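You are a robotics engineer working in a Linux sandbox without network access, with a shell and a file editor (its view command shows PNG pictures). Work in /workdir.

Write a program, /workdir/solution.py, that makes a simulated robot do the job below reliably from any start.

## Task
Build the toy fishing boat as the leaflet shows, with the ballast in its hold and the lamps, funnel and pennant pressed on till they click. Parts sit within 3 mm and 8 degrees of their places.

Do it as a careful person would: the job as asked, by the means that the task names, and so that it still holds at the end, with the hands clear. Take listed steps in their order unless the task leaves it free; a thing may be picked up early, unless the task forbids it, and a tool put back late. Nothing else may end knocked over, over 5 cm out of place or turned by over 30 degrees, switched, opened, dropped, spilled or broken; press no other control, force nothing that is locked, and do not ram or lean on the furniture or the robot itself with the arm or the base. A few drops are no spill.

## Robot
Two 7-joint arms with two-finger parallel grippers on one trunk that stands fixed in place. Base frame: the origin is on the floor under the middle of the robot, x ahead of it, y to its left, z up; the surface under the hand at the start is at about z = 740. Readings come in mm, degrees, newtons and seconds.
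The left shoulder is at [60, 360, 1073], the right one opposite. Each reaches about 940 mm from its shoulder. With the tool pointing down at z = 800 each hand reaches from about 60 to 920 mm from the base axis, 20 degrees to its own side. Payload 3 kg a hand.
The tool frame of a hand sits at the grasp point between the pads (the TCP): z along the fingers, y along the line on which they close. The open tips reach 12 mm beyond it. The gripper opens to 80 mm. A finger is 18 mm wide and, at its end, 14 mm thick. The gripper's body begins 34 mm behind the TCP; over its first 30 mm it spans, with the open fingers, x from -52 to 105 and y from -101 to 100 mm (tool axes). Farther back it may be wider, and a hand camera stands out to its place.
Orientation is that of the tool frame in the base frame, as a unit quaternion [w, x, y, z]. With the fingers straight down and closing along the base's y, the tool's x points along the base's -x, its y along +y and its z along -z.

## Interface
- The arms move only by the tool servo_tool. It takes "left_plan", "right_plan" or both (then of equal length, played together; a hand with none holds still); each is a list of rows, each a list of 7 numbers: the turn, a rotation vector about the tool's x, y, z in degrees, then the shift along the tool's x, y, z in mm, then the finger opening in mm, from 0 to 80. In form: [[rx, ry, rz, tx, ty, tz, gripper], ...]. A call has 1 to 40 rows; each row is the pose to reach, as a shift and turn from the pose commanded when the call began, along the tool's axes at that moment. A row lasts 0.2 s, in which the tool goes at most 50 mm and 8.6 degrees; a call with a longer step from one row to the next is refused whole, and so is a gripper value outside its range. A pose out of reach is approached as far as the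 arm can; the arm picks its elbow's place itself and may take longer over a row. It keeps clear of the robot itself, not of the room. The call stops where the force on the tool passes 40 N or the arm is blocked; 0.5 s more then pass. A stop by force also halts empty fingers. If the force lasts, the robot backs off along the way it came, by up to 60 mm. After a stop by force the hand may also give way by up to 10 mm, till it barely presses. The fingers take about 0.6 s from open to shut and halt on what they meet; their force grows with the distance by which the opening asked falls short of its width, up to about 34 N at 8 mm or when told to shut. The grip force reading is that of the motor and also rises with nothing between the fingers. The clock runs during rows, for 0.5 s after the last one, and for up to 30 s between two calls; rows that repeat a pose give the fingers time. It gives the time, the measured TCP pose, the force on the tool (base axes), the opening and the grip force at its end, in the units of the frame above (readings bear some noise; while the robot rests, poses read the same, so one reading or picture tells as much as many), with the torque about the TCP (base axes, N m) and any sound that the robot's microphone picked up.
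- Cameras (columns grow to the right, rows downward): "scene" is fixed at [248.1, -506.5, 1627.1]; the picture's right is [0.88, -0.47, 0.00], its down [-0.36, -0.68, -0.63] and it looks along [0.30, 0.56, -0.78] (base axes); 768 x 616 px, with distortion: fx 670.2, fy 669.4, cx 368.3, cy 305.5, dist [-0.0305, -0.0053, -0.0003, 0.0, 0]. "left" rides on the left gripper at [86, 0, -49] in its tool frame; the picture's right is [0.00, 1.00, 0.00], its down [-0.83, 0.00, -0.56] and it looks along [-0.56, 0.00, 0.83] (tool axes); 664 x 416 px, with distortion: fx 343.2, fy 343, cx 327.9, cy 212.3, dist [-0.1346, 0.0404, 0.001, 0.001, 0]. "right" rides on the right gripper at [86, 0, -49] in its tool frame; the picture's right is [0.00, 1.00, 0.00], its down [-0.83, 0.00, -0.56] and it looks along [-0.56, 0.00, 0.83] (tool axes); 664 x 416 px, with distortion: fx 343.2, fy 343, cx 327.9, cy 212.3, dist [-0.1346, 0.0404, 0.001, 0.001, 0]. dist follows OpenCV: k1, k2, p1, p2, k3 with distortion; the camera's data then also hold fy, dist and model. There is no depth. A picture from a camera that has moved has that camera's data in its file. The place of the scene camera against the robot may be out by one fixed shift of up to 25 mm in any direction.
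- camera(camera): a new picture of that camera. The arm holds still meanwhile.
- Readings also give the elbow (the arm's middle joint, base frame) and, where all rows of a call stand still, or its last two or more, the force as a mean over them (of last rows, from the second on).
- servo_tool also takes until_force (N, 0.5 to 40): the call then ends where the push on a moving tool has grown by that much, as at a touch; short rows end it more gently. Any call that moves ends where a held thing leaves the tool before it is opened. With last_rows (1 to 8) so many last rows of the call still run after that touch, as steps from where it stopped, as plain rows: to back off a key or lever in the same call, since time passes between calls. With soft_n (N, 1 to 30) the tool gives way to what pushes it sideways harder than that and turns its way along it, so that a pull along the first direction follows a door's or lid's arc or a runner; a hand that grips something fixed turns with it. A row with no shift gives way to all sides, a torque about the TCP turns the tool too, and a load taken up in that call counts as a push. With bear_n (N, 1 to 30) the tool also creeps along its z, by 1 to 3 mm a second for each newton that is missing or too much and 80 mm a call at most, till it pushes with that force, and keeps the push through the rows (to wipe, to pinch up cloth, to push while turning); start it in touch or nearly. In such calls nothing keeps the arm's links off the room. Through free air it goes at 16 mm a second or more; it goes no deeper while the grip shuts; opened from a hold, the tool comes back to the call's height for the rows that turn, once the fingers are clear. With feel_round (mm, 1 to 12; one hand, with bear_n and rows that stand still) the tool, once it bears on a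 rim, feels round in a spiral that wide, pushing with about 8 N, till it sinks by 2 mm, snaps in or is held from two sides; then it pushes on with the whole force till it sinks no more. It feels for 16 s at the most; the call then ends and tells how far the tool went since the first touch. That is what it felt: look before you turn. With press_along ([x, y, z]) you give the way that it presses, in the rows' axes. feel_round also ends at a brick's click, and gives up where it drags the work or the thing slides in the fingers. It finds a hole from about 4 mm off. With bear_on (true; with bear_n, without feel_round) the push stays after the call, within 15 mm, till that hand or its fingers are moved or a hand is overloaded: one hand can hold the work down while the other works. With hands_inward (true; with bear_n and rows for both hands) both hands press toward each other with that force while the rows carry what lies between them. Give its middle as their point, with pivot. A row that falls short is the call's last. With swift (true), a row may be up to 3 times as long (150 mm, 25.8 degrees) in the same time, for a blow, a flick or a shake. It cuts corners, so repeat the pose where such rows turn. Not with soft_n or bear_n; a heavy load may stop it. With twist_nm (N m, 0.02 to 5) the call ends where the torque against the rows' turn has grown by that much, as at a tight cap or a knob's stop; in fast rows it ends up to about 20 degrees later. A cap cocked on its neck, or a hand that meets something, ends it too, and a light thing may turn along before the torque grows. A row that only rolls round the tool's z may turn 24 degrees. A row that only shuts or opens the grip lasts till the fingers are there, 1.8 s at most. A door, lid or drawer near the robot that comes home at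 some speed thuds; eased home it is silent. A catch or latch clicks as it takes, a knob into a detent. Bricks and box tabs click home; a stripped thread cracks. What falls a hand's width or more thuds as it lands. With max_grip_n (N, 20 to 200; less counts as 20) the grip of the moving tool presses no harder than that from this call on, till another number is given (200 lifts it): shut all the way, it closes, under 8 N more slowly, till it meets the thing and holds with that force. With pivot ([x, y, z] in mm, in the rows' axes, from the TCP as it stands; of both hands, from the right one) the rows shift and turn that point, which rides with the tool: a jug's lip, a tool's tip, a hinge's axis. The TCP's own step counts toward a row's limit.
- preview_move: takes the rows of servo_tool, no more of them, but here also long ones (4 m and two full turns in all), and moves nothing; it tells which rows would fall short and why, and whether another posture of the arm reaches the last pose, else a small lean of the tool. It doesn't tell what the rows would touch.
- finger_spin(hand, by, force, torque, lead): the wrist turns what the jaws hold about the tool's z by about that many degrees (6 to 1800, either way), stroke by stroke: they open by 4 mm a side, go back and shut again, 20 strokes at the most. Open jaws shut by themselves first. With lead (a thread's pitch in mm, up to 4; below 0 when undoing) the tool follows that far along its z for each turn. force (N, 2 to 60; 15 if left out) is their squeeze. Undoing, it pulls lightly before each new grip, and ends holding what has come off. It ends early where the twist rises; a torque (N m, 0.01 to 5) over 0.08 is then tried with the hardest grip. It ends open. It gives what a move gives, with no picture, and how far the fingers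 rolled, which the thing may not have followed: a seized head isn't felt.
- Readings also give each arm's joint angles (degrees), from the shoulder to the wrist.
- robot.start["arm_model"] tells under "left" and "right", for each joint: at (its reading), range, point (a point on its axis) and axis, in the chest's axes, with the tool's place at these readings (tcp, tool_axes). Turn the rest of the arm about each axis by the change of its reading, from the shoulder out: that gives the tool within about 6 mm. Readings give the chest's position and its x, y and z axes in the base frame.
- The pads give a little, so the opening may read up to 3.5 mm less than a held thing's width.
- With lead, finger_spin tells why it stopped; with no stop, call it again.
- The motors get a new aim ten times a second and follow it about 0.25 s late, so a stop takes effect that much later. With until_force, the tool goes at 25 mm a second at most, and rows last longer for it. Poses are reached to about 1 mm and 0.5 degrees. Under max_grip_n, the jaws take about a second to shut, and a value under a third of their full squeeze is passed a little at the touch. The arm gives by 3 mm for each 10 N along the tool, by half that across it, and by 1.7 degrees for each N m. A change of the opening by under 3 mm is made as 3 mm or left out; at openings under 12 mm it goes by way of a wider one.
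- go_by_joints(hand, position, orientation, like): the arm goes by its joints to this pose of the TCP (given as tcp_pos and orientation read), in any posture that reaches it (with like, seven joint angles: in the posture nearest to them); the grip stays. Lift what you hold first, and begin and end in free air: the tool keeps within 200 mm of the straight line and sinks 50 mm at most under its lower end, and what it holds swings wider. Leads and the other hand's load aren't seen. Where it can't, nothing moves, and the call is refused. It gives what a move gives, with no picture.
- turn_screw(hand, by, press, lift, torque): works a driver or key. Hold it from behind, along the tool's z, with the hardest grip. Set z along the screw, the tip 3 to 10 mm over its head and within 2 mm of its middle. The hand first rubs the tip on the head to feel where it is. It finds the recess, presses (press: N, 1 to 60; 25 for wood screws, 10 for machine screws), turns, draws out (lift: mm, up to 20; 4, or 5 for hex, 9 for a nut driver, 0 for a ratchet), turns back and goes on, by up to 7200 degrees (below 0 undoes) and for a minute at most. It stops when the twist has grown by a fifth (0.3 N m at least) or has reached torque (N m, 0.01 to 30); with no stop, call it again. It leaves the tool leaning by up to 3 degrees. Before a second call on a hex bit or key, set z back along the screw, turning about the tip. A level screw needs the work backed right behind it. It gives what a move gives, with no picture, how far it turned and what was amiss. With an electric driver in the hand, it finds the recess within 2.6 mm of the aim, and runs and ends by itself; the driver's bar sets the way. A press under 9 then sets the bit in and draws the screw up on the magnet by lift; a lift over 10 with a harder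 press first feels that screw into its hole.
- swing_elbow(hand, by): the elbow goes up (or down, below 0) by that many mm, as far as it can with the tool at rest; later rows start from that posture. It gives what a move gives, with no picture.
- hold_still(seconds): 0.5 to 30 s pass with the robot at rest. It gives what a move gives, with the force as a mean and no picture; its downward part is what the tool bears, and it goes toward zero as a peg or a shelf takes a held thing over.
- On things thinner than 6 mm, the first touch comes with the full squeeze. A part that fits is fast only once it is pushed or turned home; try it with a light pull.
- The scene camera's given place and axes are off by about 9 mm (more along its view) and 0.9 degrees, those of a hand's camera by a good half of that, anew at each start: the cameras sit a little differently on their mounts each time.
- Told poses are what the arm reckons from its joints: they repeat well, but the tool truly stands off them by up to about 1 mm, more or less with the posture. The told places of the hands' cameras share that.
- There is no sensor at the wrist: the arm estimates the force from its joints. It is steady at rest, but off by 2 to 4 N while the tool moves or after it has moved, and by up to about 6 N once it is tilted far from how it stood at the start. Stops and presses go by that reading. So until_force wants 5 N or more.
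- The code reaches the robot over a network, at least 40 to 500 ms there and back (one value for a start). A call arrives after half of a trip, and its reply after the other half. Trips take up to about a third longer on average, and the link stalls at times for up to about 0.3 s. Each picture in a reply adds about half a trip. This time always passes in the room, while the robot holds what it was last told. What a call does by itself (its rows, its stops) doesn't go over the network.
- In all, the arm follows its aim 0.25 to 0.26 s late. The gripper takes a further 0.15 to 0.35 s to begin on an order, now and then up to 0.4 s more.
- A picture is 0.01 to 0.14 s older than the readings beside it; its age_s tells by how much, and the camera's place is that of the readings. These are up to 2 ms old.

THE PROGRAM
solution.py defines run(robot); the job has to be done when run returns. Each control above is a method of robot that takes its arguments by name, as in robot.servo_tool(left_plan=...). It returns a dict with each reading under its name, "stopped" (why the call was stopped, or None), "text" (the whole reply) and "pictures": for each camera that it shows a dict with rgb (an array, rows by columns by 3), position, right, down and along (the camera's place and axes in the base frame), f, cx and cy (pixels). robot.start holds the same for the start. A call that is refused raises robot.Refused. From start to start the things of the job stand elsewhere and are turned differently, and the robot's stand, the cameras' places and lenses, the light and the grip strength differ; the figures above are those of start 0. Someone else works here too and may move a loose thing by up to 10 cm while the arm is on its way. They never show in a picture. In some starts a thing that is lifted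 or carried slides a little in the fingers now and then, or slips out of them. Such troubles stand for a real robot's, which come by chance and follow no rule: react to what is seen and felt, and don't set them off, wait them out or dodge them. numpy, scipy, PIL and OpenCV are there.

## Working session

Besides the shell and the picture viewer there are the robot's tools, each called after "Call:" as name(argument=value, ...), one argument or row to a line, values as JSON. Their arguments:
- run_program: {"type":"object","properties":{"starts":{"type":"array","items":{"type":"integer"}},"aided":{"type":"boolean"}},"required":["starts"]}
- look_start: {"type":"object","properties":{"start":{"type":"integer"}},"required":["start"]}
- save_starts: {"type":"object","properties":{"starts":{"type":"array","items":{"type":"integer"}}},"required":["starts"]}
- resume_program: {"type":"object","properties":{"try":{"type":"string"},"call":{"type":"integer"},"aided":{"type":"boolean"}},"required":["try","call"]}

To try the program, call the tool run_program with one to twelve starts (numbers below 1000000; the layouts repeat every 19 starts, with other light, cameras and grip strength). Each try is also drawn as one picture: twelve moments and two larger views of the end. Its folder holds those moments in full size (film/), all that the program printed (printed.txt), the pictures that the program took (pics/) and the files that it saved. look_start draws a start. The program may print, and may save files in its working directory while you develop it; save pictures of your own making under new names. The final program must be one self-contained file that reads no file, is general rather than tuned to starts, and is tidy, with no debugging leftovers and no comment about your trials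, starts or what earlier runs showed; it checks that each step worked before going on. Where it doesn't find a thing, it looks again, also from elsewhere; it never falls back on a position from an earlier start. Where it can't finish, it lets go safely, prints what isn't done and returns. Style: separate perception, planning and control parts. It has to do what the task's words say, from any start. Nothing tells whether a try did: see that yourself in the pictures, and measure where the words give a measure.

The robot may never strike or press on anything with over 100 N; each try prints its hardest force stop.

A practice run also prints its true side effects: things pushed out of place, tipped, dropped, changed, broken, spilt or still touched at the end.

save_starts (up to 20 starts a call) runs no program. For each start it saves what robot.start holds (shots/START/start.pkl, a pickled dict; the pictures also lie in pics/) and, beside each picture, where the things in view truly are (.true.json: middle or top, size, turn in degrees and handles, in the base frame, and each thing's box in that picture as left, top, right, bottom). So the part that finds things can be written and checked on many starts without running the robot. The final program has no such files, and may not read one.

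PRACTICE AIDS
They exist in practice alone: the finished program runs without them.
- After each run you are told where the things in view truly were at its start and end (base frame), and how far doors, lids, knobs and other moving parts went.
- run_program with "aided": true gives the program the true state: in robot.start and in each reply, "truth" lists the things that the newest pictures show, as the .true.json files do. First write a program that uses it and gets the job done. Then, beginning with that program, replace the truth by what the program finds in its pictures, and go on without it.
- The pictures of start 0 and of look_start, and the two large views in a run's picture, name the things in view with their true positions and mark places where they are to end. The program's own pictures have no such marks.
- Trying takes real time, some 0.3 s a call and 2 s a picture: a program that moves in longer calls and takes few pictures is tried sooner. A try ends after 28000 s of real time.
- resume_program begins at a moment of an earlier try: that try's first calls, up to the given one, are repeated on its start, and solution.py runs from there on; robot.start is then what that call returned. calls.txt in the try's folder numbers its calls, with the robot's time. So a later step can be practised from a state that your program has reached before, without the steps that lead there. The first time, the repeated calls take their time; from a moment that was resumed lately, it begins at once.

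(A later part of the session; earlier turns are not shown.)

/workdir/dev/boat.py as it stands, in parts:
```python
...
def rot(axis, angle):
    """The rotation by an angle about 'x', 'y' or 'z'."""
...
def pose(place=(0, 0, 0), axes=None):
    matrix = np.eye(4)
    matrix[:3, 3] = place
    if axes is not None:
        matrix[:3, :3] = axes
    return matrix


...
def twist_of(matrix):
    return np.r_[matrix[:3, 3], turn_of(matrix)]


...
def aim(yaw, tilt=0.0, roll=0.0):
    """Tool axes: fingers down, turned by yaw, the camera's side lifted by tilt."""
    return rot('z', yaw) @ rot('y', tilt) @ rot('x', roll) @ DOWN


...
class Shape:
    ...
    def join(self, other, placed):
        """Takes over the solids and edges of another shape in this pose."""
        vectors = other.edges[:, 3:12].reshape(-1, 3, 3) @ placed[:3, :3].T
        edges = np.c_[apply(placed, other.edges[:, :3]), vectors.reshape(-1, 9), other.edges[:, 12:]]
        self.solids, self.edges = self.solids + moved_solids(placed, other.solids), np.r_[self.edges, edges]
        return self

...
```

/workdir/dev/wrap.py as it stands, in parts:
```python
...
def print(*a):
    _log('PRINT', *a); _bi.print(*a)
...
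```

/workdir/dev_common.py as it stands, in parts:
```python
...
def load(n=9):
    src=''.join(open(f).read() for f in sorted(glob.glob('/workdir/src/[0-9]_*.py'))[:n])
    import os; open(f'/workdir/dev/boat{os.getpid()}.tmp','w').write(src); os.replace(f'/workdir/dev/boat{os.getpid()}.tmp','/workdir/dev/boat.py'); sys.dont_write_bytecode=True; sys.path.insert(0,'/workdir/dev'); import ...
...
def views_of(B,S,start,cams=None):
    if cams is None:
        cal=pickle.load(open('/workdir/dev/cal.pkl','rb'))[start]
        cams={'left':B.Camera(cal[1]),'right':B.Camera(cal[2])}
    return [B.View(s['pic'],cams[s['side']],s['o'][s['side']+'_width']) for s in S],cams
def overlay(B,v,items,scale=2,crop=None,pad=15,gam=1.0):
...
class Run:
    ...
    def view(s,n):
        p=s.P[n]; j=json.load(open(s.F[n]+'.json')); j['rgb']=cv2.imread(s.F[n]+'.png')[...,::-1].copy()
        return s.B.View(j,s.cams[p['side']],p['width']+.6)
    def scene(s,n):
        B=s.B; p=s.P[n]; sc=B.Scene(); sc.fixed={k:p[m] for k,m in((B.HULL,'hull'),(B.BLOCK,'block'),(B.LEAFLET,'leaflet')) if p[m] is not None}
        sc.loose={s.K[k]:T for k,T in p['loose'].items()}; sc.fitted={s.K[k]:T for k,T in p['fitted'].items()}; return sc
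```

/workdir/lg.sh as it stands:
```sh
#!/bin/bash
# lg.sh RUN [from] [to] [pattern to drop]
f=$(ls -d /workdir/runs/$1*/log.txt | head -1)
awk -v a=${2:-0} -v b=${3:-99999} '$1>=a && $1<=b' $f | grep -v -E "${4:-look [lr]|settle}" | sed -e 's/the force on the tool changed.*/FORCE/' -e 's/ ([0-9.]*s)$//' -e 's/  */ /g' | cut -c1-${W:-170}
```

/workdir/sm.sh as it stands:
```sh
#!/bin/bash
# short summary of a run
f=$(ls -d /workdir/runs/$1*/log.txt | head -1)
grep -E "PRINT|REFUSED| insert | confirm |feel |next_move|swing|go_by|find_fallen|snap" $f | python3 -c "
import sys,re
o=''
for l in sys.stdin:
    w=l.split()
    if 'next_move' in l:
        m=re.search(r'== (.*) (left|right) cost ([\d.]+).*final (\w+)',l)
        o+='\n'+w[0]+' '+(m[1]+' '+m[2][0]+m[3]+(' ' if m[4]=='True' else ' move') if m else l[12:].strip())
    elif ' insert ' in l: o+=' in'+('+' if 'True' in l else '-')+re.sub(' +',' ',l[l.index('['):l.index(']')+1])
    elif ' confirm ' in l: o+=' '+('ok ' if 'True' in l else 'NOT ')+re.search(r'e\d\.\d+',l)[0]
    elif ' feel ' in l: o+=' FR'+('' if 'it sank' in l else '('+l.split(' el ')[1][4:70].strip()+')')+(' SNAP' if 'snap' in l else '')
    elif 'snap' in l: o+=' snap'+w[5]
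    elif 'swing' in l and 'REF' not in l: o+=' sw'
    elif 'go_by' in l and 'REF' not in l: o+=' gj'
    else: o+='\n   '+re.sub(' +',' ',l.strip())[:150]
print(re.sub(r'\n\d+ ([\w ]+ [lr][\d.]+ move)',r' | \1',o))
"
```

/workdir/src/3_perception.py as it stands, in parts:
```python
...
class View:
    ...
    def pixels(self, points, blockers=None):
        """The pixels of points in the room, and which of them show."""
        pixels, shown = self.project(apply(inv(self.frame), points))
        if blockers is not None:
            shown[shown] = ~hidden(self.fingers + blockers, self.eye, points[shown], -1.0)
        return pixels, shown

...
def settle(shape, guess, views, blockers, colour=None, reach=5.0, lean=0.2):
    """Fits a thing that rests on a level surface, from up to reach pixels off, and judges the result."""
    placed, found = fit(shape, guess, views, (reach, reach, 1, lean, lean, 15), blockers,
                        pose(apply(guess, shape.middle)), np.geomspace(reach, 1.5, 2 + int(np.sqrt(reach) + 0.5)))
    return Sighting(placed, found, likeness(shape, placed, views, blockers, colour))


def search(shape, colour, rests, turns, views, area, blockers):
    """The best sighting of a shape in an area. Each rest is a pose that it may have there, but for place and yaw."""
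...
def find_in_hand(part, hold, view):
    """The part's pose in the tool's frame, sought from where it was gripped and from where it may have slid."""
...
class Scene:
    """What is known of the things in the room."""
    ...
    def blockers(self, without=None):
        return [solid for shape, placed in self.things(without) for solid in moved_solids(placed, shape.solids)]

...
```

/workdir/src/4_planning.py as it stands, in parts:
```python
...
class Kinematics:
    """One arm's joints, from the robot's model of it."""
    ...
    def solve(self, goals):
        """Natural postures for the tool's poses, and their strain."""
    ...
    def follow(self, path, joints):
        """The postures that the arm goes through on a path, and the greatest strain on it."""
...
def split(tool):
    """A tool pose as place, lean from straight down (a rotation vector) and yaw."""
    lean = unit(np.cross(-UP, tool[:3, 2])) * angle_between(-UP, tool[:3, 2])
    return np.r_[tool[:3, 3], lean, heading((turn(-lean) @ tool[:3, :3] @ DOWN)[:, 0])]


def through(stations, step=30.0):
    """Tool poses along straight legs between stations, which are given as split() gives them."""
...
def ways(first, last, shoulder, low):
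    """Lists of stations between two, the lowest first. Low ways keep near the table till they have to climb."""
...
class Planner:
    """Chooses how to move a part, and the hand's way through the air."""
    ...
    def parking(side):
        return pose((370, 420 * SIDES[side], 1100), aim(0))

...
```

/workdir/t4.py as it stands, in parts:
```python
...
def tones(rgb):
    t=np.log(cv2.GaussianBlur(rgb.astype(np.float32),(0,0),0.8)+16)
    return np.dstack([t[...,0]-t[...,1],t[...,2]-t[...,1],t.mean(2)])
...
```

Call:
run_program(
  starts=[0],
  aided=true,
)

```text
start 0: the program ran to its end; ended at 980 s after 430 calls; force stops 0; side effects: none; picture: runs/023_start0/film.png
truly, at the start (base frame, mm): ballast weight middle [717.0, -320.0, 750.0], turned 56.0 degrees; hatch cover middle [543.0, -148.0, 751.0], turned 68.0 degrees; deck house middle [468.0, 300.0, 752.0], turned 79.0 degrees; wheelhouse middle [679.0, 399.0, 753.0], turned 76.0 degrees; wheelhouse roof middle [468.0, 108.0, 744.0], turned -25.0 degrees; net drum middle [700.0, 325.0, 755.0], turned 121.0 degrees; toy lifebuoy middle [784.0, 209.0, 745.0], turned 125.0 degrees; mast middle [660.0, -197.0, 809.0], turned -61.0 degrees; lookout tub middle [453.0, -150.0, 747.0], turned -123.0 degrees; roof lamp middle [381.0, 26.0, 747.0], turned 42.0 degrees; port lamp middle [576.0, -337.0, 747.0], turned 30.0 degrees; starboard lamp middle [738.0, -99.0, 747.0], turned 138.0 degrees; ship funnel middle [805.0, 288.0, 752.0], turned 45.0 degrees; pennant middle [576.0, -271.0, 745.0], turned 109.0 degrees; toy hull middle [610.0, 100.0, 809.0], turned -90.0 degrees; mast block middle [660.0, -197.0, 754.0], turned -61.0 degrees
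truly, at the end (base frame, mm): hatch cover middle [610.0, 32.0, 802.0], turned 90.0 degrees; deck house middle [610.0, 116.0, 809.0], turned -89.0 degrees; wheelhouse middle [610.0, 93.0, 834.0], turned 90.0 degrees; wheelhouse roof middle [609.0, 93.0, 851.0], turned 90.0 degrees; net drum middle [610.0, 199.0, 814.0], turned -90.0 degrees; toy lifebuoy middle [610.0, 249.0, 802.0], turned 93.0 degrees; mast middle [610.0, -25.0, 830.0], turned -92.0 degrees; lookout tub middle [610.0, -26.0, 871.0], turned 168.0 degrees; roof lamp middle [610.0, 93.0, 867.0], turned -37.0 degrees; port lamp middle [652.0, 93.0, 807.0], turned -48.0 degrees; starboard lamp middle [568.0, 93.0, 807.0], turned 151.0 degrees; ship funnel middle [610.0, 141.0, 840.0], turned -77.0 degrees; pennant middle [608.0, -39.0, 898.0], turned -95.0 degrees
ballast: it is not seen on its seat
pennant: there is no free way
The boat is built.
calls 430 pictures 117 clock 980.3 real 754
```

```bash
cd /workdir && ./sm.sh 023; ./lg.sh 023 385 999 'look [lr]|settle' | sed -e 's/ q \[.*el [-0-9]*//' | cut -c1-150; ls runs/023_start0/film
```

```text
 sw
33 ballast r3.8  FR(the right tool went since the first touch: [0.0, 0.6, -0.9]) in+[ 0.17 1.2 -1.28] NOT e0.47
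   51 152.4 PRINT ballast: it is not seen on its seat ok e0.63 | starboard lamp r11.3 move
69 starboard lamp r2.7  in+[-0.31 0.16 0.94] snap18 | port lamp r9.1 move
98 port lamp r2.7  in+[ 0.54 -0.17 1.69] snap18
113 hatch cover l0.4  sw FR in+[-0.39 -1.54 -0.62] ok e0.74
   150 354.1 find_fallen net drum True [700.59 324.49 740.02] up [-0. -0. 1.] ERR [ 0.59 -0.51 0.02] tilt 0/0 yaw 121.0/121 (7.0s)
150 net drum l1.3  in+[ 0.3 -0.63 -0.36] ok e0.77
168 lifebuoy l0.0  in+[-0.03 -0.13 0.07] ok e0.86 | deck house l10.7 move
194 deck house l5.4  in+[ 0.33 0.29 -1.23] ok e1.00 | funnel l8.8 move | funnel l5.3 move
234 funnel l1.3  in+[ 0.02 -0.19 1.26] snap18
251 wheelhouse l0.8  in+[ 0.13 -0.83 -1.33] ok e0.70
267 roof r0.0  in+[-0.4 1.19 -1.29] ok e0.87 | roof lamp l5.5 move sw
301 roof lamp r1.0  FR in+[-0.2 -2.45 2.76] snap18
321 mast r0.0 
325 mast r0.0  sw in+[ 0.71 -0.27 -1.3 ] ok e0.73
343 lookout tub l0.4  in-[ 1.64 -1. 25.44] in-[ 0.64 -0.86 16.96] in-[ 1.48 -1.08 25.3 ] in-[ 1.79 -0.34 25.62] in-[-0.22 0.59 19.34] in+[-0.41 -0.72 -1.39] ok e0.64 | pennant r11.2 move
   378 857.0 PRINT pennant: there is no free way sw sw
   387 873.2 find_fallen pennant True [ 565.99 -289.44 748.86] up [-0.06 0.95 -0.3 ] ERR [ 1.46 -0.79 -2.14] tilt 99/107 yaw 109.0/110 (14.7s) | pennant r14.7 move | pennant r10.3 move sw
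412 pennant r1.5 
414 pennant r1.4  in+[0.66 0.78 2.58] snap18
   430 980.3 PRINT The boat is built.
   430 980.3 PRINT calls 430 pictures 117 clock 980.3 real 754
 385 872.2 servo r 24 [567.1, -285.1, 985.3] F [-0.6, 0.8, 1.5] w 79.9
 386 873.2 servo r 2 [567.1, -285.1, 985.2] F [-0.5, 0.9, 1.5] w 79.9
 387 873.2 find_fallen pennant True [ 565.99 -289.44 748.86] up [-0.06 0.95 -0.3 ] ERR [ 1.46 -0.79 -2.14] tilt 99/107 yaw 109.0/110
 387 873.2 next_move == pennant right cost 14.7 w15 [ 571.4 -287.6 755.4] y18 t15 > [ 468.4 -290.5 756.5] y-27 t7 final False
 387 873.2 route right to [ 597.2 -279. 856.8] y18 t15 rows 14 top 985
 388 894.0 servo r 15 [594.9, -278.1, 856.8] F [-1.7, 0.3, 0.3] w 29.3
 389 894.0 find pennant False 
 389 894.0 recognise pennant True [ 566.63 -288.96 748.79] ERR [ 1.56 0.03 -2.22] tilt 99/107 yaw 109.0/111
 390 896.2 servo r 4 [579.6, -283.9, 788.9] F [-0.5, 1.6, 0.3] w 29.3
 391 896.2 recognise pennant True [ 566.69 -288.98 749.78] ERR [ 1.53 0.07 -1.22] tilt 99/107 yaw 109.0/112
 392 899.6 servo r 13 7.0 [572.2, -286.2, 756.8] F [-0.1, 1.3, -1.3] w 29.3
 393 900.9 servo r 2 [572.2, -286.1, 756.9] F [0.0, 1.2, -1.3] w 13.9
 394 902.5 servo r 5 [571.8, -286.1, 777.0] F [-1.7, 0.5, -0.5] w 13.9
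 394 902.5 route right to [ 469.1 -290.8 777. ] y-27 t7 rows 9 top 777
 395 905.1 servo r 10 [468.7, -290.0, 777.4] F [-0.1, 1.5, 0.1] w 13.9
 396 908.2 servo r 14 5 [469.1, -290.5, 757.1] F [-0.7, 0.4, 0.7] w 13.9 stopped in row 13 (right hand): FORCE
 397 909.6 servo r 2 [469.1, -290.5, 757.1] F [-0.5, 0.8, 0.0] w 28.8
 398 911.5 servo r 7 [476.2, -290.1, 811.2] F [-0.5, 1.3, -0.9] w 28.8
 398 911.5 next_move == pennant right cost 10.3 w15 [ 475. -294.5 756.4] y152 t-29 > [ 497.5 -272.2 756.8] y0 t50 final False
 399 914.3 swing r 0 [476.1, -289.6, 811.3] F [-1.5, 0.2, -0.8] w 28.8 right hand out of reach, approached as far as the arm can: row 1
 399 914.3 route right to [ 520. -318.3 848.2] y152 t-29 rows 31 top 848
 400 919.8 servo r 24 [509.4, -311.3, 848.2] F [-0.9, 2.3, 0.3] w 28.8
 401 921.9 servo r 8 [520.0, -318.5, 848.4] F [-1.4, 0.2, -1.9] w 28.8
 402 921.9 find pennant False 
 402 921.9 recognise pennant True [ 464.09 -289.22 749.26] ERR [-0.03 -0.49 -0.32] tilt 99/99 yaw 65.0/67
 403 923.6 servo r 4 [489.0, -300.9, 787.7] F [0.0, 2.1, 0.0] w 28.8
 404 923.6 recognise pennant True [ 464.47 -288.93 749.51] ERR [ 0.41 -0.53 -0.09] tilt 99/99 yaw 65.0/66
 405 927.0 servo r 13 7.0 [474.2, -293.6, 757.5] F [-1.9, 1.2, 0.3] w 28.8
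 406 928.4 servo r 2 [474.2, -293.6, 757.5] F [-0.7, 1.2, -0.9] w 13.9
 407 929.9 servo r 5 [474.3, -293.9, 776.8] F [-2.3, 1.8, -2.0] w 13.9
 407 929.9 route right to [ 497.4 -272.2 776.9] y-0 t50 rows 28 top 797
 408 935.4 servo r 24 [493.8, -273.9, 798.0] F [-1.4, 0.7, -1.5] w 13.9
 409 937.0 servo r 5 [496.3, -271.5, 778.5] F [-2.3, 0.5, -3.0] w 13.9
 410 940.5 servo r 14 5 [497.1, -271.6, 755.7] F [-0.5, 0.1, -1.0] w 13.9 stopped in row 14 (right hand): FORCE
 411 941.7 servo r 2 [497.1, -271.6, 755.7] F [-0.6, 0.0, -1.4] w 28.8
 412 943.6 servo r 7 [538.7, -271.7, 791.1] F [-1.3, 0.5, -1.8] w 28.8
 412 943.6 next_move == pennant right cost 1.5 w15 [ 487.6 -272. 755.1] y52 t12 > [610.9 -24.5 893.9] y60 t12 final True
 412 943.6 route right to [ 501.1 -254.8 857.8] y52 t12 rows 17 top 858
 413 948.4 servo r 18 [500.4, -254.0, 858.4] F [0.8, -0.1, -0.9] w 28.8
 414 948.4 find pennant True [ 490.86 -275.17 740.09] up 1.0
 414 948.4 recognise pennant True [ 490.86 -275.17 740.09] ERR [ 0.34 -0.1 0.59] tilt 0/0 yaw -116.0/-115
 414 948.4 next_move == pennant right cost 1.4 w15 [ 490.9 -275.2 755.2] y35 t12 > [610.9 -24.5 893.9] y60 t12 final True
 414 948.4 route right to [ 508.7 -262.6 857.9] y35 t12 rows 4 top 858
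 415 950.8 servo r 5 [507.6, -262.5, 858.7] F [-0.9, 0.8, -1.8] w 28.8
 416 950.8 find pennant False 
 416 950.8 recognise pennant True [ 490.91 -275.23 740.14] ERR [ 0.29 -0.12 0.64] tilt 0/0 yaw -116.0/-115
 417 952.5 servo r 4 [496.2, -270.8, 789.8] F [-0.6, 0.2, 0.4] w 28.8
 418 952.5 recognise pennant True [ 490.93 -275.25 740.06] ERR [ 0.19 -0.08 0.56] tilt 0/0 yaw -116.0/-116
 419 956.2 servo r 15 7.0 [490.3, -274.9, 755.7] F [-0.1, 0.8, 1.2] w 28.8
 420 957.5 servo r 2 [490.3, -274.9, 755.7] F [-0.1, 0.8, 1.3] w 13.7
 421 959.1 servo r 5 [489.9, -274.4, 775.7] F [-1.4, 0.4, -1.7] w 13.7
 421 959.1 route right to [611.3 -24.4 928.1] y60 t12 rows 16 top 928
 422 963.2 servo r 17 [610.5, -24.7, 928.7] F [-2.5, 0.1, -1.0] w 13.7
 423 963.2 find_in_hand pennant e0.84 c0.85 change [0.09 0.24 0.1 ] [ 0.08 -0.13 -0.06] ERR [ 0.31 -0.44 -0.47] tilt 0/0 yaw -90.0/-90
 423 963.2 track_boat True [610.11 98.63 796.96] -89.71 
 423 963.2 track_mast True [124.01 -0. -28. 0.35 0.33 -0. ] ERR [ 0.36 -0.73 -0.05] tilt 0/0 yaw -86.0/-90
 424 964.6 servo r 3 [608.8, -26.4, 911.3] F [-0.2, 0.8, -1.0] w 13.7
 425 964.6 find_in_hand pennant e0.83 c0.84 change [0.11 0.24 0.1 ] [ 0.05 -0.1 -0.01] ERR [ 0.37 -0.18 0.29] tilt 0/0 yaw -89.0/-90
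 425 964.6 track_boat True [610.03 98.36 797.02] -89.68 
 425 964.6 track_mast True [123.96 -0.06 -28. 0.2 -0.27 0. ] ERR [ 0.46 -0.31 0.02] tilt 0/0 yaw -86.0/-90
 426 968.5 servo r 17 7.0 [610.4, -23.7, 897.1] F [-1.2, 0.3, 1.3] w 13.7 stopped in row 15 (right hand): FORCE
 426 968.5 insert pennant True [0.66 0.78 2.58]
 427 971.8 servo r 22 18 [611.2, -23.1, 893.7] F [-1.0, 0.8, 2.8] w 13.4 heard: snap stopped in row 13 (right hand): FORCE
 428 973.1 servo r 2 [610.2, -23.6, 893.0] F [-1.1, 0.7, -0.8] w 27.6
 429 975.1 servo r 7 [616.0, -13.7, 946.5] F [0.4, 0.7, -0.6] w 27.6
 429 975.1 route right to [ 370. -420. 1100.] y-0 t0 rows 22 top 1100
 430 980.3 servo r 23 [366.7, -418.1, 1099.6] F [-0.3, 1.3, -1.7] w 27.6
 430 980.3 PRINT The boat is built.
 430 980.3 PRINT calls 430 pictures 117 clock 980.3 real 754
00_0s.png
01_23s.png
02_64s.png
03_118s.png
04_167s.png
05_241s.png
06_300s.png
07_419s.png
08_523s.png
09_650s.png
10_900s.png
11_980s.png
```

View /workdir/runs/023_start0/film.png

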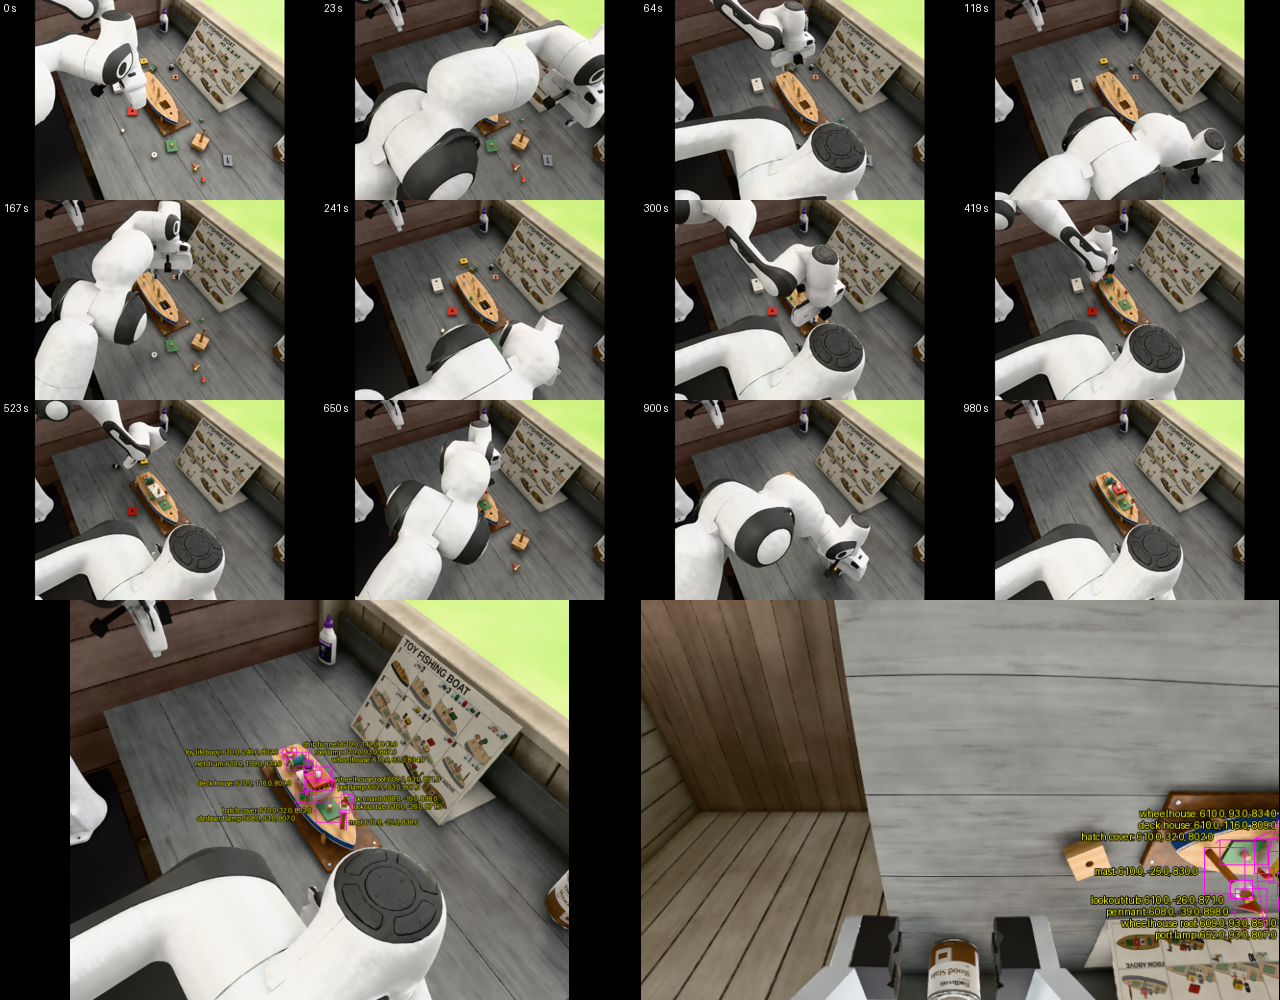

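```bash
cd /workdir && ./lg.sh 023 350 378 'look [lr]|settle|track_boat' | sed -e 's/ q \[.*el [-0-9]*//' -e 's/stopped in row.*FORCE/STOP/' | cut -c1-140;  grep -E "swing" runs/023*/log.txt | sed -e 's/F \[.*q \[/q[/' | cut -c1-220; grep -B3 -E "swing" runs/023*/log.txt | grep servo | sed -e 's/F \[.*q \[/q[/' | cut -c1-100; ./lg.sh 023 33 33 | grep -E "False|calib"
```

```text
 350 798.8 servo l 15 7.0 [453.6, -150.4, 752.9] F [-0.3, -0.7, 2.0] w 37.9
 351 800.3 servo l 2 [453.6, -150.4, 752.9] F [-0.6, -0.8, 2.0] w 21.8
 352 801.9 servo l 5 [452.9, -150.1, 773.1] F [-0.4, -0.3, 2.3] w 21.8
 352 801.9 route left to [610.7 -25.5 926.6] y150 t0 rows 22 top 927
 353 807.2 servo l 23 [611.1, -25.8, 927.3] F [0.0, -0.1, 1.3] w 21.8
 354 807.2 find_in_hand lookout tub e0.64 c0.36 change [-0.07 -0.05 0.05] [ 0.02 -0.77 -0. ] ERR [ 0.73 1.02 -0.37] tilt 0/1 yaw 174.0/-60
 354 807.2 track_mast True [124. 0.01 -28. -0.4 0.03 0. ] ERR [ 0.6 0.65 -0.09] tilt 0/0 yaw -86.0/-90
 355 808.8 servo l 3 [609.4, -24.9, 909.5] F [-0.4, -1.1, 2.7] w 21.8
 356 808.8 find_in_hand lookout tub e0.68 c0.34 change [-0.02 0.23 -0.16] [ 0.02 1.7 -0.01] ERR [-0.34 0.57 -1.1 ] tilt 1/2 yaw 174.0/-60
 356 808.8 track_mast True [124. 0. -28. -0.51 0.14 0. ] ERR [ 0.58 0.74 -0.23] tilt 0/1 yaw -86.0/-90
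 357 811.8 servo l 24 7.0 [612.5, -26.0, 903.8] F [-1.4, 0.0, 4.0] w 21.8 STOP
 357 811.8 insert lookout tub False [ 1.64 -1. 25.44]
 358 812.9 servo l 3 [611.8, -25.5, 908.3] F [-1.2, -1.0, 1.8] w 21.8
 359 812.9 find_in_hand lookout tub e0.42 c0.53 change [-0.78 -0.13 8.76] [ 0.02 -1.72 -0. ] ERR [-0.46 0.99 -9.77] tilt 2/4 yaw 173.0/-60
 359 812.9 track_mast True [124.05 -0.03 -28. -0.64 0.11 0. ] ERR [ 0.72 0.85 -0.16] tilt 0/1 yaw -86.0/-90
 360 817.9 servo l 24 7.0 [611.6, -26.2, 903.9] F [-0.6, 0.6, 2.6] w 21.8 STOP
 360 817.9 insert lookout tub False [ 0.64 -0.86 16.96]
 361 819.4 servo l 5 [611.8, -25.2, 917.4] F [-0.7, -0.2, 2.3] w 21.8
 362 819.4 find_in_hand lookout tub e0.67 c0.37 change [-0.12 -0.1 0.05] [ 0.03 -0.76 -0. ] ERR [ 0.34 0.26 -0.44] tilt 1/0 yaw 173.0/-60
 362 819.4 track_mast True [124.02 -0.02 -28. -0.55 0.18 0. ] ERR [ 0.59 0.59 -0.23] tilt 0/1 yaw -86.0/-90
 363 823.3 servo l 24 7.0 [612.0, -26.1, 903.9] F [-1.1, -1.1, 3.4] w 21.8 STOP
 363 823.3 insert lookout tub False [ 1.48 -1.08 25.3 ]
 364 824.5 servo l 3 [610.7, -25.6, 909.1] F [0.0, -0.5, 1.8] w 21.8
 365 824.5 find_in_hand lookout tub e0.65 c0.33 change [ 0. 0.19 -0.17] [ 0.05 1.68 -0.01] ERR [-0.33 -0.06 -0.41] tilt 0/2 yaw 173.0/-60
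 365 824.5 track_mast True [124. 0. -28. -0.6 0.22 0. ] ERR [ 0.62 0.59 -0.22] tilt 0/1 yaw -86.0/-90
 366 827.2 servo l 24 7.0 [613.1, -25.6, 903.9] F [-0.8, -0.6, 3.7] w 21.8 STOP
 366 827.2 insert lookout tub False [ 1.79 -0.34 25.62]
 367 828.3 servo l 3 [612.3, -25.1, 908.3] F [-0.8, -0.9, 2.7] w 21.8
 368 828.3 find_in_hand lookout tub e0.48 c0.46 change [-2.44 -0.47 6.47] [ 0.04 -11.53 -0.01] ERR [-0.54 1.88 -7.06] tilt 2/14 yaw 173.0/-6
 368 828.3 track_mast True [124.02 -0.01 -28. -0.7 0.15 0. ] ERR [ 0.8 0.8 -0.2] tilt 0/1 yaw -86.0/-90
 369 833.5 servo l 24 7.0 [609.4, -24.2, 904.5] F [0.4, -0.5, 3.3] w 21.8 STOP
 369 833.5 insert lookout tub False [-0.22 0.59 19.34]
 370 834.8 servo l 4 [609.5, -24.0, 915.8] F [-0.5, -1.2, 1.8] w 21.8
 371 834.8 find_in_hand lookout tub e0.63 c0.41 change [-0.06 -0.04 -0.14] [ 0.02 1.9 -0.02] ERR [-0.32 0.2 -0.71] tilt 11/13 yaw 174.0/-61
 371 834.8 track_mast True [123.99 0.01 -28. -0.42 0.14 0. ] ERR [ 0.45 0.65 -0.16] tilt 0/0 yaw -86.0/-90
 372 840.8 servo l 24 7.0 [610.2, -26.3, 885.4] F [-0.5, -1.8, 2.2] w 21.8
 373 843.1 servo l 9 7.0 [610.4, -26.1, 877.0] F [-0.5, -1.2, 7.3] w 21.8
 373 843.1 insert lookout tub True [-0.41 -0.72 -1.39]
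 374 844.9 servo l 2 [610.4, -26.1, 877.2] F [-0.9, -1.1, 1.7] w 36.7
 375 846.9 servo l 7 [612.7, -26.9, 928.8] F [-0.7, -0.3, 1.1] w 36.7
 376 846.9 confirm lookout tub True e0.64 off [ 0.37 0.05 -0.99 0.26 -0.38 -0.98] ERR [0.76 0.56 0.84] tilt 0/0 yaw 173.0/-60
 376 846.9 next_move == pennant right cost 11.2 w15 [ 576.5 -285.5 756.7] y-160 t-33 > [ 497.6 -272.2 756.8] y0 t46 final False
 376 846.9 route left to [ 370. 420. 1100.] y-0 t0 rows 37 top 1100
 377 853.6 servo l 24 [470.8, 232.3, 1099.9] F [0.3, -1.7, 1.7] w 36.7
 378 857.0 servo l 14 [369.7, 419.8, 1100.0] F [-0.6, -0.3, 2.5] w 36.7
 378 857.0 route right to [ 630.4 -266.3 844.8] y-160 t-33 NONE
 378 857.0 PRINT pennant: there is no free way
 378 857.0 route right to [ 569.7 -289.4 985.2] y-0 t25 rows 12 top 1100
  31   64.9    swing l 0  [612.7, 154.1, 955.3] q[ -4  17  26 116 -10  49 -63] el 336 left hand out of reach, approached as far as the arm can: row 1
 124  311.1    swing l 0  [542.1, -149.2, 782.6] q[ 38  50  10  88 -12  44 -28] el 168 left hand out of reach, approached as far as the arm can: row 1
 286  652.6    swing r 0  [609.5, 95.4, 914.1] q[ 26  40  18  85 -14  58 -43] el -222 right hand out of reach, approached as far as the arm can: row 1
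 326  747.7    swing r 0  [659.6, -197.2, 875.8] q[ 30  28 -16 111  11  43  26] el -269 right hand out of reach, approached as far as the arm can: row 1
 381  862.3    swing r 0  [569.5, -289.0, 984.8] q[ 37  17 -33 110  10  81   0] el -300 right hand out of reach, approached as far as the arm can: row 1
 384  866.8    swing r 0  [566.7, -293.0, 985.5] q[ 36   8 -37 122  28  68  44] el -334 right hand out of reach, approached as far as the arm can: row 1
 399  914.3    swing r 0  [476.1, -289.6, 811.3] q[ 26  14 -15 146   9  28  30] el -312 right hand out of reach, approached as far as the arm can: row 1
  29   63.6    servo l 23  [612.8, 154.3, 955.3] q[-18  19  40 116 -16  50 -58] el 359
 121  306.8    servo l 15 7.0 [542.2, -148.8, 763.1] q[ 19  59  34  85 -40  48 -14] el 216
 122  308.2    servo l 2  [542.3, -148.7, 763.3] q[ 19  59  34  85 -40  49 -14] el 216
 123  309.7    servo l 5  [542.4, -148.7, 782.3] q[ 18  57  35  86 -39  50 -14] el 218
 379  861.0    servo r 13  [569.6, -289.4, 984.5] q[ 49  20 -46 110  15  82  -4] el -276
 382  865.9    servo r 15  [566.7, -293.1, 985.6] q[ 36   8 -37 122  28  68  44] el -334
 397  909.6    servo r 2  [469.1, -290.5, 757.1] q[ 43  26 -27 144  34  24  12] el -247
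 398  911.5    servo r 7  [476.2, -290.1, 811.2] q[ 49  17 -36 146  22  30  21] el -273
 33 69.1 calibrate True [610.28 99.78 797.32] -89.96 [array([-0.05, -3.44, -1.17, -0.31, -0.1 , 0.04]), array([ 2.4 , 0.39, 1.89, -0.07, 0.3 , -0.41])]
 33 69.1 find net drum False 
```

```bash
cd /workdir && cat > t9.py <<'EOF'
from dev_common import *
B=load(); R=Run(B,'023'); K=R.K; inv=np.linalg.inv
st=pickle.load(open('shots/0/start.pkl','rb'))
chest=B.pose(st['chest position'],np.array(st['chest axes']).T)
sc=R.scene(380)
P=B.Planner({s:B.Kinematics(st['arm_model'][s],chest) for s in B.SIDES},sc)
print([l for l in open(R.dir+'/log.txt') if 'servo r' in l and 320<int(l.split()[0])<350][-1])
q=np.array(eval('['+','.join([l for l in open(R.dir+'/log.txt') if 'servo r' in l and 320<int(l.split()[0])<350][-1].split('q [')[1].split(']')[0].split())+']'),float); k=P.kinematics['right']
goal=B.pose((630.4,-266.3,844.8),B.aim(-160,-33)); print(k.solve(goal[None]))
first,last=B.split(P.parking('right')),B.split(goal)
for w in (0,360):
  last[6]+=w
  for s in list(B.ways(first,last,k.points[0],False))[:2]:
    path=B.through(s); po,strain=k.follow(path,q); print(strain,po[-1],po.min(0),po.max(0))
V=[R.view(n) for n in R.P if n<=33]; sc=R.scene(36); p=K['net drum']
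T=B.pose((700,325,740),B.rot('z',121))
near=B.views_of(T[:3,3],V,sc.blockers()); print(B.settle(p.shape,T,near,sc.blockers(),'teal').__dict__)
f=B.search(p.shape,'teal',[B.pose(740*B.UP)],2,V,B.Scene.AREA,sc.blockers()); print(f.pose[:3,3],f.edges,f.colours)
print({q.name:sc.loose[q][:2,3].round() for q in sc.loose})
ims=[cv2.resize(overlay(B,v,[(p.shape,T)],4,None,20),(330,330)) for v in near]
for n in (356,359,371):
    v=R.view(n); t=R.P[n]['truth']['lookout tub']; T=B.pose(np.array(t['centre'])-[0,0,7],v.tool[:3,:3]@B.DOWN)
    ims.append(cv2.resize(overlay(B,v,[(K['lookout tub'].shape,T)],3,(245,170,415,340)),(330,330)))
cv2.imwrite('dev/o.png',np.vstack([np.hstack(ims[:3]),np.hstack(ims[3:])]))
EOF
python3 t9.py
```

```text
 344  785.9    servo r 24  [368.4, -419.5, 1100.1] F [-1.1, 0.3, -0.1] w 25.9 q [ 32 -55 -35 152 -28  79  16] el -515

(array([[   9.6 ,   41.45,    1.68,   89.51,   -5.97,   81.82, -186.23]]), array([0.33]))
inf [ 34.13  45.66 -28.98  89.26  13.28  82.81 161.28] [ 32.88 -51.52 -34.55  72.59 -27.18  77.59  21.94] [ 39.18  45.66 -28.98 150.45  13.28 111.91 162.02]
inf [ 33.36  45.36 -27.99  89.29  12.6   82.68 161.71] [ 32.45 -54.92 -33.42  69.32 -27.11  80.46  16.  ] [ 38.01  45.36 -27.99 149.44  12.6  114.89 162.4 ]
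inf [  44.83   51.77  -43.66   88.59   24.21   85.69 -205.57] [  34.12  -52.83  -66.53   72.18  -28.34   78.93 -205.57] [ 72.55  51.77 -35.57 150.62  24.21 113.34  11.29]
inf [  44.71   51.68  -43.49   88.6    24.07   85.64 -205.49] [  32.45  -54.92  -64.94   68.9   -27.11   81.51 -205.49] [ 71.17  51.68 -33.42 149.44  24.07 116.29  16.  ]Traceback (most recent call last):
  File "/workdir/t9.py", line 15, in <module>
    V=[R.view(n) for n in R.P if n<=33]; sc=R.scene(36); p=K['net drum']
                                            ~~~~~~~^^^^
  File "/workdir/dev_common.py", line 46, in scene
    B=s.B; p=s.P[n]; sc=B.Scene(); sc.fixed={k:p[m] for k,m in((B.HULL,'hull'),(B.BLOCK,'block'),(B.LEAFLET,'leaflet')) if p[m] is not None}
             ~~~^^^
KeyError: 36
```

View /workdir/dev/o.png

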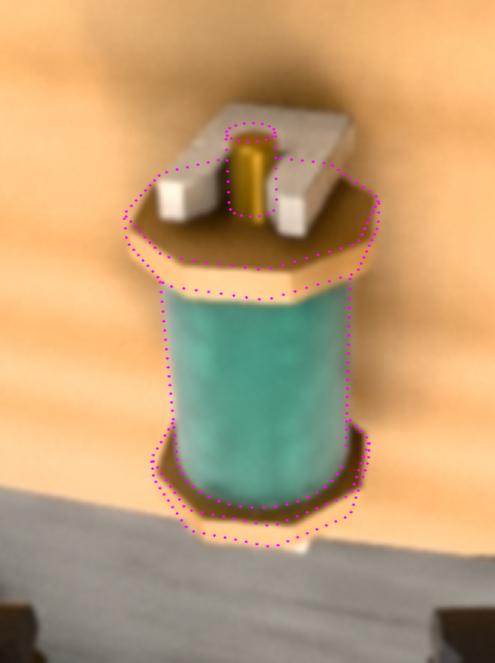

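```bash
cd /workdir && sed -i -e 's/sc=R.scene(36)/sc=R.scene(min(n for n in R.P if n>33))/' -e '/^print(\[l for/d' -e '/^for w in/,/path=B.through/d' t9.py && python3 t9.py; for r in 016_start0 016_start2 023; do grep -h "servo l" runs/$r*/log.txt | sed -e 's/.* el \([-0-9]*\).*/\1/' | sort -n | tail -1; done
```

```text
(array([[   9.6 ,   41.45,    1.68,   89.51,   -5.97,   81.82, -186.23]]), array([0.33]))
{'pose': array([[ -0.52,  -0.85,   0.  , 699.92],
       [  0.85,  -0.52,   0.  , 324.42],
       [  0.  ,   0.  ,   1.  , 740.23],
       [  0.  ,   0.  ,   0.  ,   1.  ]]), 'edges': np.float64(0.8050065876152833), 'colours': np.float64(0.7326980744709082)}
[710.37 330.8  740.25] 0.17510259917920656 0.3934875877082924
{'deck house': array([469., 300.]), 'hatch cover': array([ 543., -149.]), 'wheelhouse': array([680., 399.]), 'roof': array([469., 108.]), 'ballast': array([ 718., -321.]), 'mast': array([ 661., -198.]), 'funnel': array([792., 274.]), 'lifebuoy': array([785., 209.]), 'pennant': array([ 565., -289.]), 'lookout tub': array([ 454., -151.]), 'starboard lamp': array([ 745., -105.]), 'port lamp': array([ 568., -343.]), 'roof lamp': array([374.,  19.])}
585
580
476
```

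View /workdir/dev/o.png

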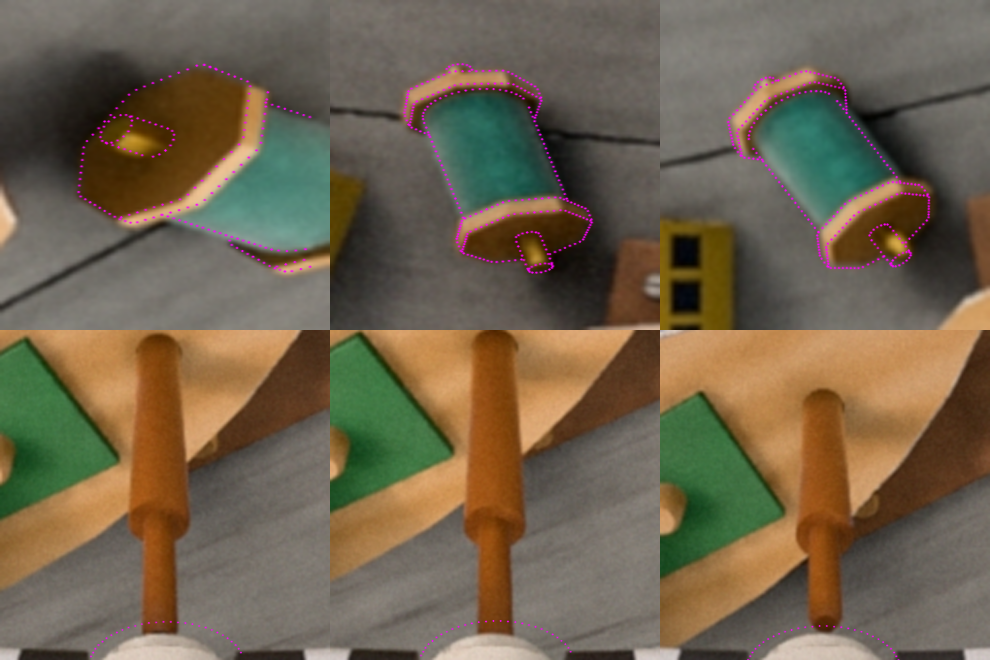

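```bash
cd /workdir && cat > t9.py <<'EOF'
from dev_common import *
B=load(); R=Run(B,'023'); K=R.K; inv=np.linalg.inv; p=K['lookout tub']
ims=[]
hold=None
for n in (354,356,359,368,371):
    v=R.view(n); t=R.P[n]['truth']['lookout tub']; T=B.pose(np.array(t['centre'])-[0,0,7],v.tool[:3,:3]@B.DOWN)
    if hold is None: hold=inv(v.tool)@T; hold[:2,3]=0; print(hold[:3,3])
    f=B.find_in_hand(p,hold,v); print(n,f.edges,f.colours,B.twist_of(f.pose@inv(hold)))
    if n in (356,368,371): ims.append(overlay(B,v,[(p.shape,v.tool@f.pose)],4,(265,300,395,416)))
v=R.view(356); print(v.tones[340:380:8,328].astype(float))
cv2.imwrite('dev/o.png',np.hstack(ims))
EOF
python3 t9.py
```

```text
[ 0.    0.   13.08]
354 0.41911764705882354 0.5994805550084334 [ 0.3  -0.26  8.71  0.06 -1.39  0.01]
356 0.4148148148148148 0.5998412759356344 [ 0.01 -0.1   8.78  0.   -1.97  0.01]
359 0.4074074074074074 0.5508728395528177 [-0.04 -0.13  8.89  0.02 -1.46 -0.01]
368 0.37777777777777777 0.5511521374025201 [-0.23 -0.19  9.    0.03 -1.71 -0.  ]
371 0.6347826086956522 0.40009787050120105 [-0.11  0.18 -0.01  0.02  1.79 -0.01]
[[-18.94   0.04   0.54]
 [-22.41   0.04   0.55]
 [-15.91   0.04   0.53]
 [-32.75   0.05   0.54]
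 [-37.75   0.06   0.39]]
```

View /workdir/dev/o.png

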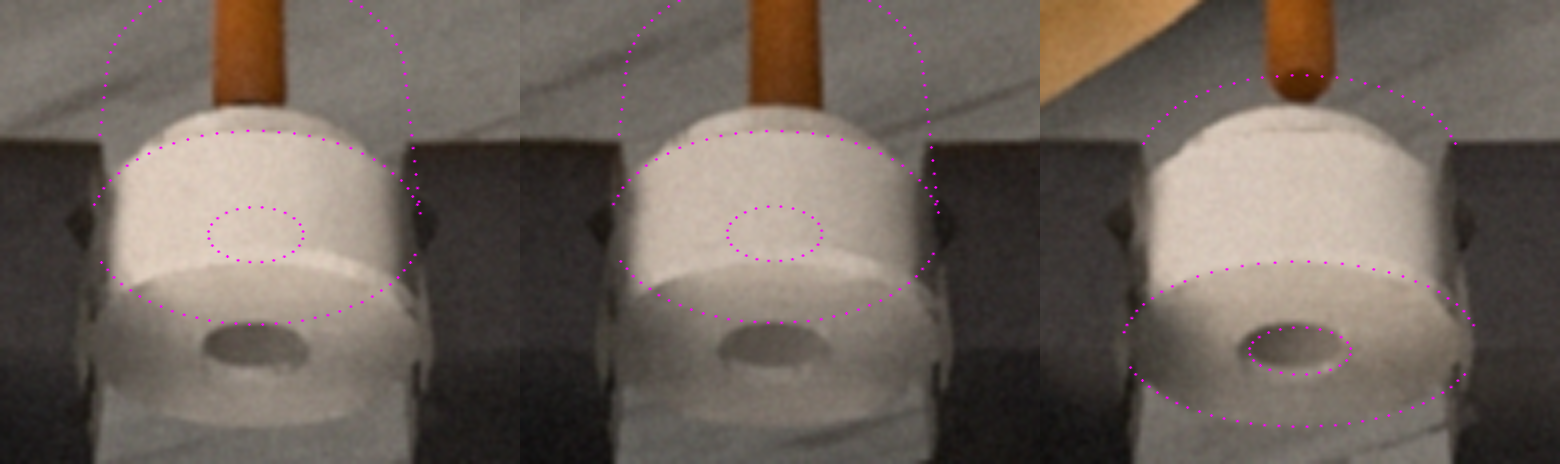

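```bash
cd /workdir && cat > t9.py <<'EOF'
from dev_common import *
B=load(); R=Run(B,'023'); K=R.K; inv=np.linalg.inv; p=K['lookout tub']
ims=[]
print([n for n in R.P if n>340])
for n in (347,349,376,423,425):
    n=min(R.P,key=lambda k:abs(k-n))
    v=R.view(n); t=R.P[n]['truth']['lookout tub']; T=B.pose(np.array(t['centre'])-[0,0,7]); print(t.get('size'))
    c=v.pixels(np.array([t['centre']]))[0][0].astype(int); r=int(20*343/np.linalg.norm(v.eye-t['centre']))
    im=v.rgb[max(c[1]-r,0):c[1]+r,c[0]-r:c[0]+r,::-1]
    ims.append(cv2.resize(im,(380,380),interpolation=cv2.INTER_CUBIC))
cv2.imwrite('dev/o.png',np.hstack(ims))
EOF
python3 t9.py
```

```text
[343, 347, 349, 354, 356, 359, 362, 365, 368, 371, 376, 380, 383, 387, 389, 391, 402, 404, 414, 416, 418, 423, 425]
[24.0, 24.0, 14.0]
[24.0, 24.0, 14.0]
[24.0, 24.0, 14.0]
[24.0, 24.0, 14.0]
[24.0, 24.0, 14.0]
```

View /workdir/dev/o.png

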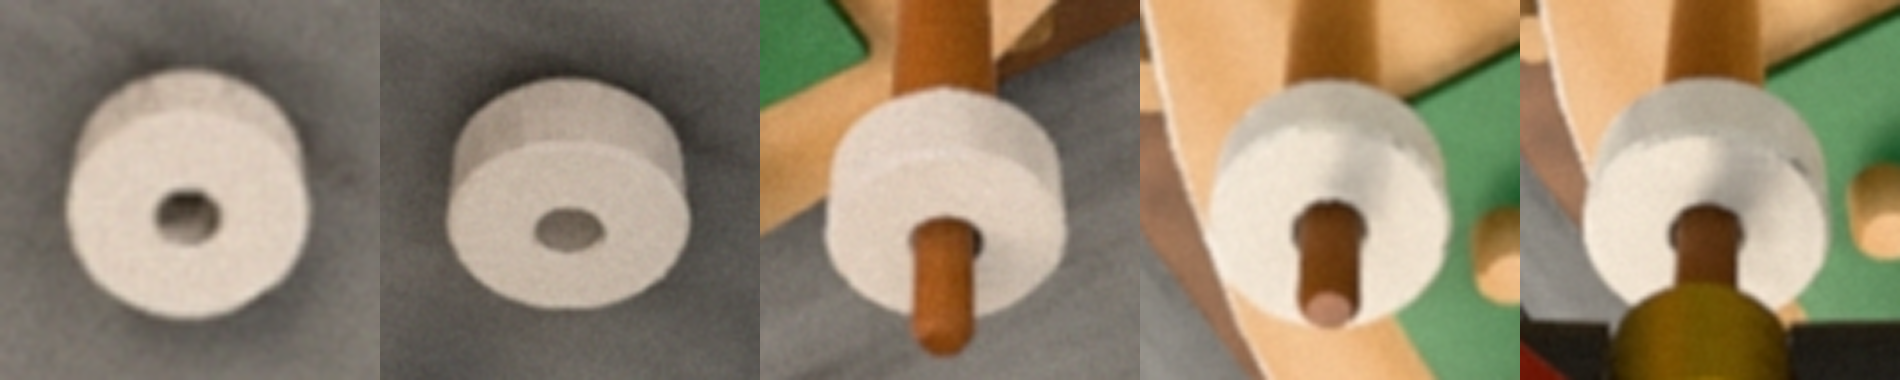

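```bash
cd /workdir && cat > t9.py <<'EOF'
from dev_common import *
B=load(); R=Run(B,'023'); K=R.K; inv=np.linalg.inv; p=K['lookout tub']
ims=[]
for n in (354,371):
    v=R.view(n); im=v.rgb[300:416,265:395,::-1]
    ims.append(cv2.resize(np.clip(255*(im/255.)**.7,0,255).astype(np.uint8),None,fx=6,fy=6,interpolation=cv2.INTER_LANCZOS4))
cv2.imwrite('dev/o.png',np.hstack(ims))
EOF
python3 t9.py; grep -E "^ +35[0-2] " runs/023*/log.txt | cut -c1-200
```

```text
 350  798.8    servo l 15 7.0 [453.6, -150.4, 752.9] F [-0.3, -0.7, 2.0] w 37.9 q [ 47  45   5 103  -6  33 -95] el 148
 351  800.3    servo l 2  [453.6, -150.4, 752.9] F [-0.6, -0.8, 2.0] w 21.8 q [ 47  45   5 103  -6  33 -95] el 148
 352  801.9    servo l 5  [452.9, -150.1, 773.1] F [-0.4, -0.3, 2.3] w 21.8 q [ 47  42   5 104  -6  34 -95] el 155
 352  801.9 route left to [610.7 -25.5 926.6] y150 t0 rows 22 top 927 (0.2s)
```

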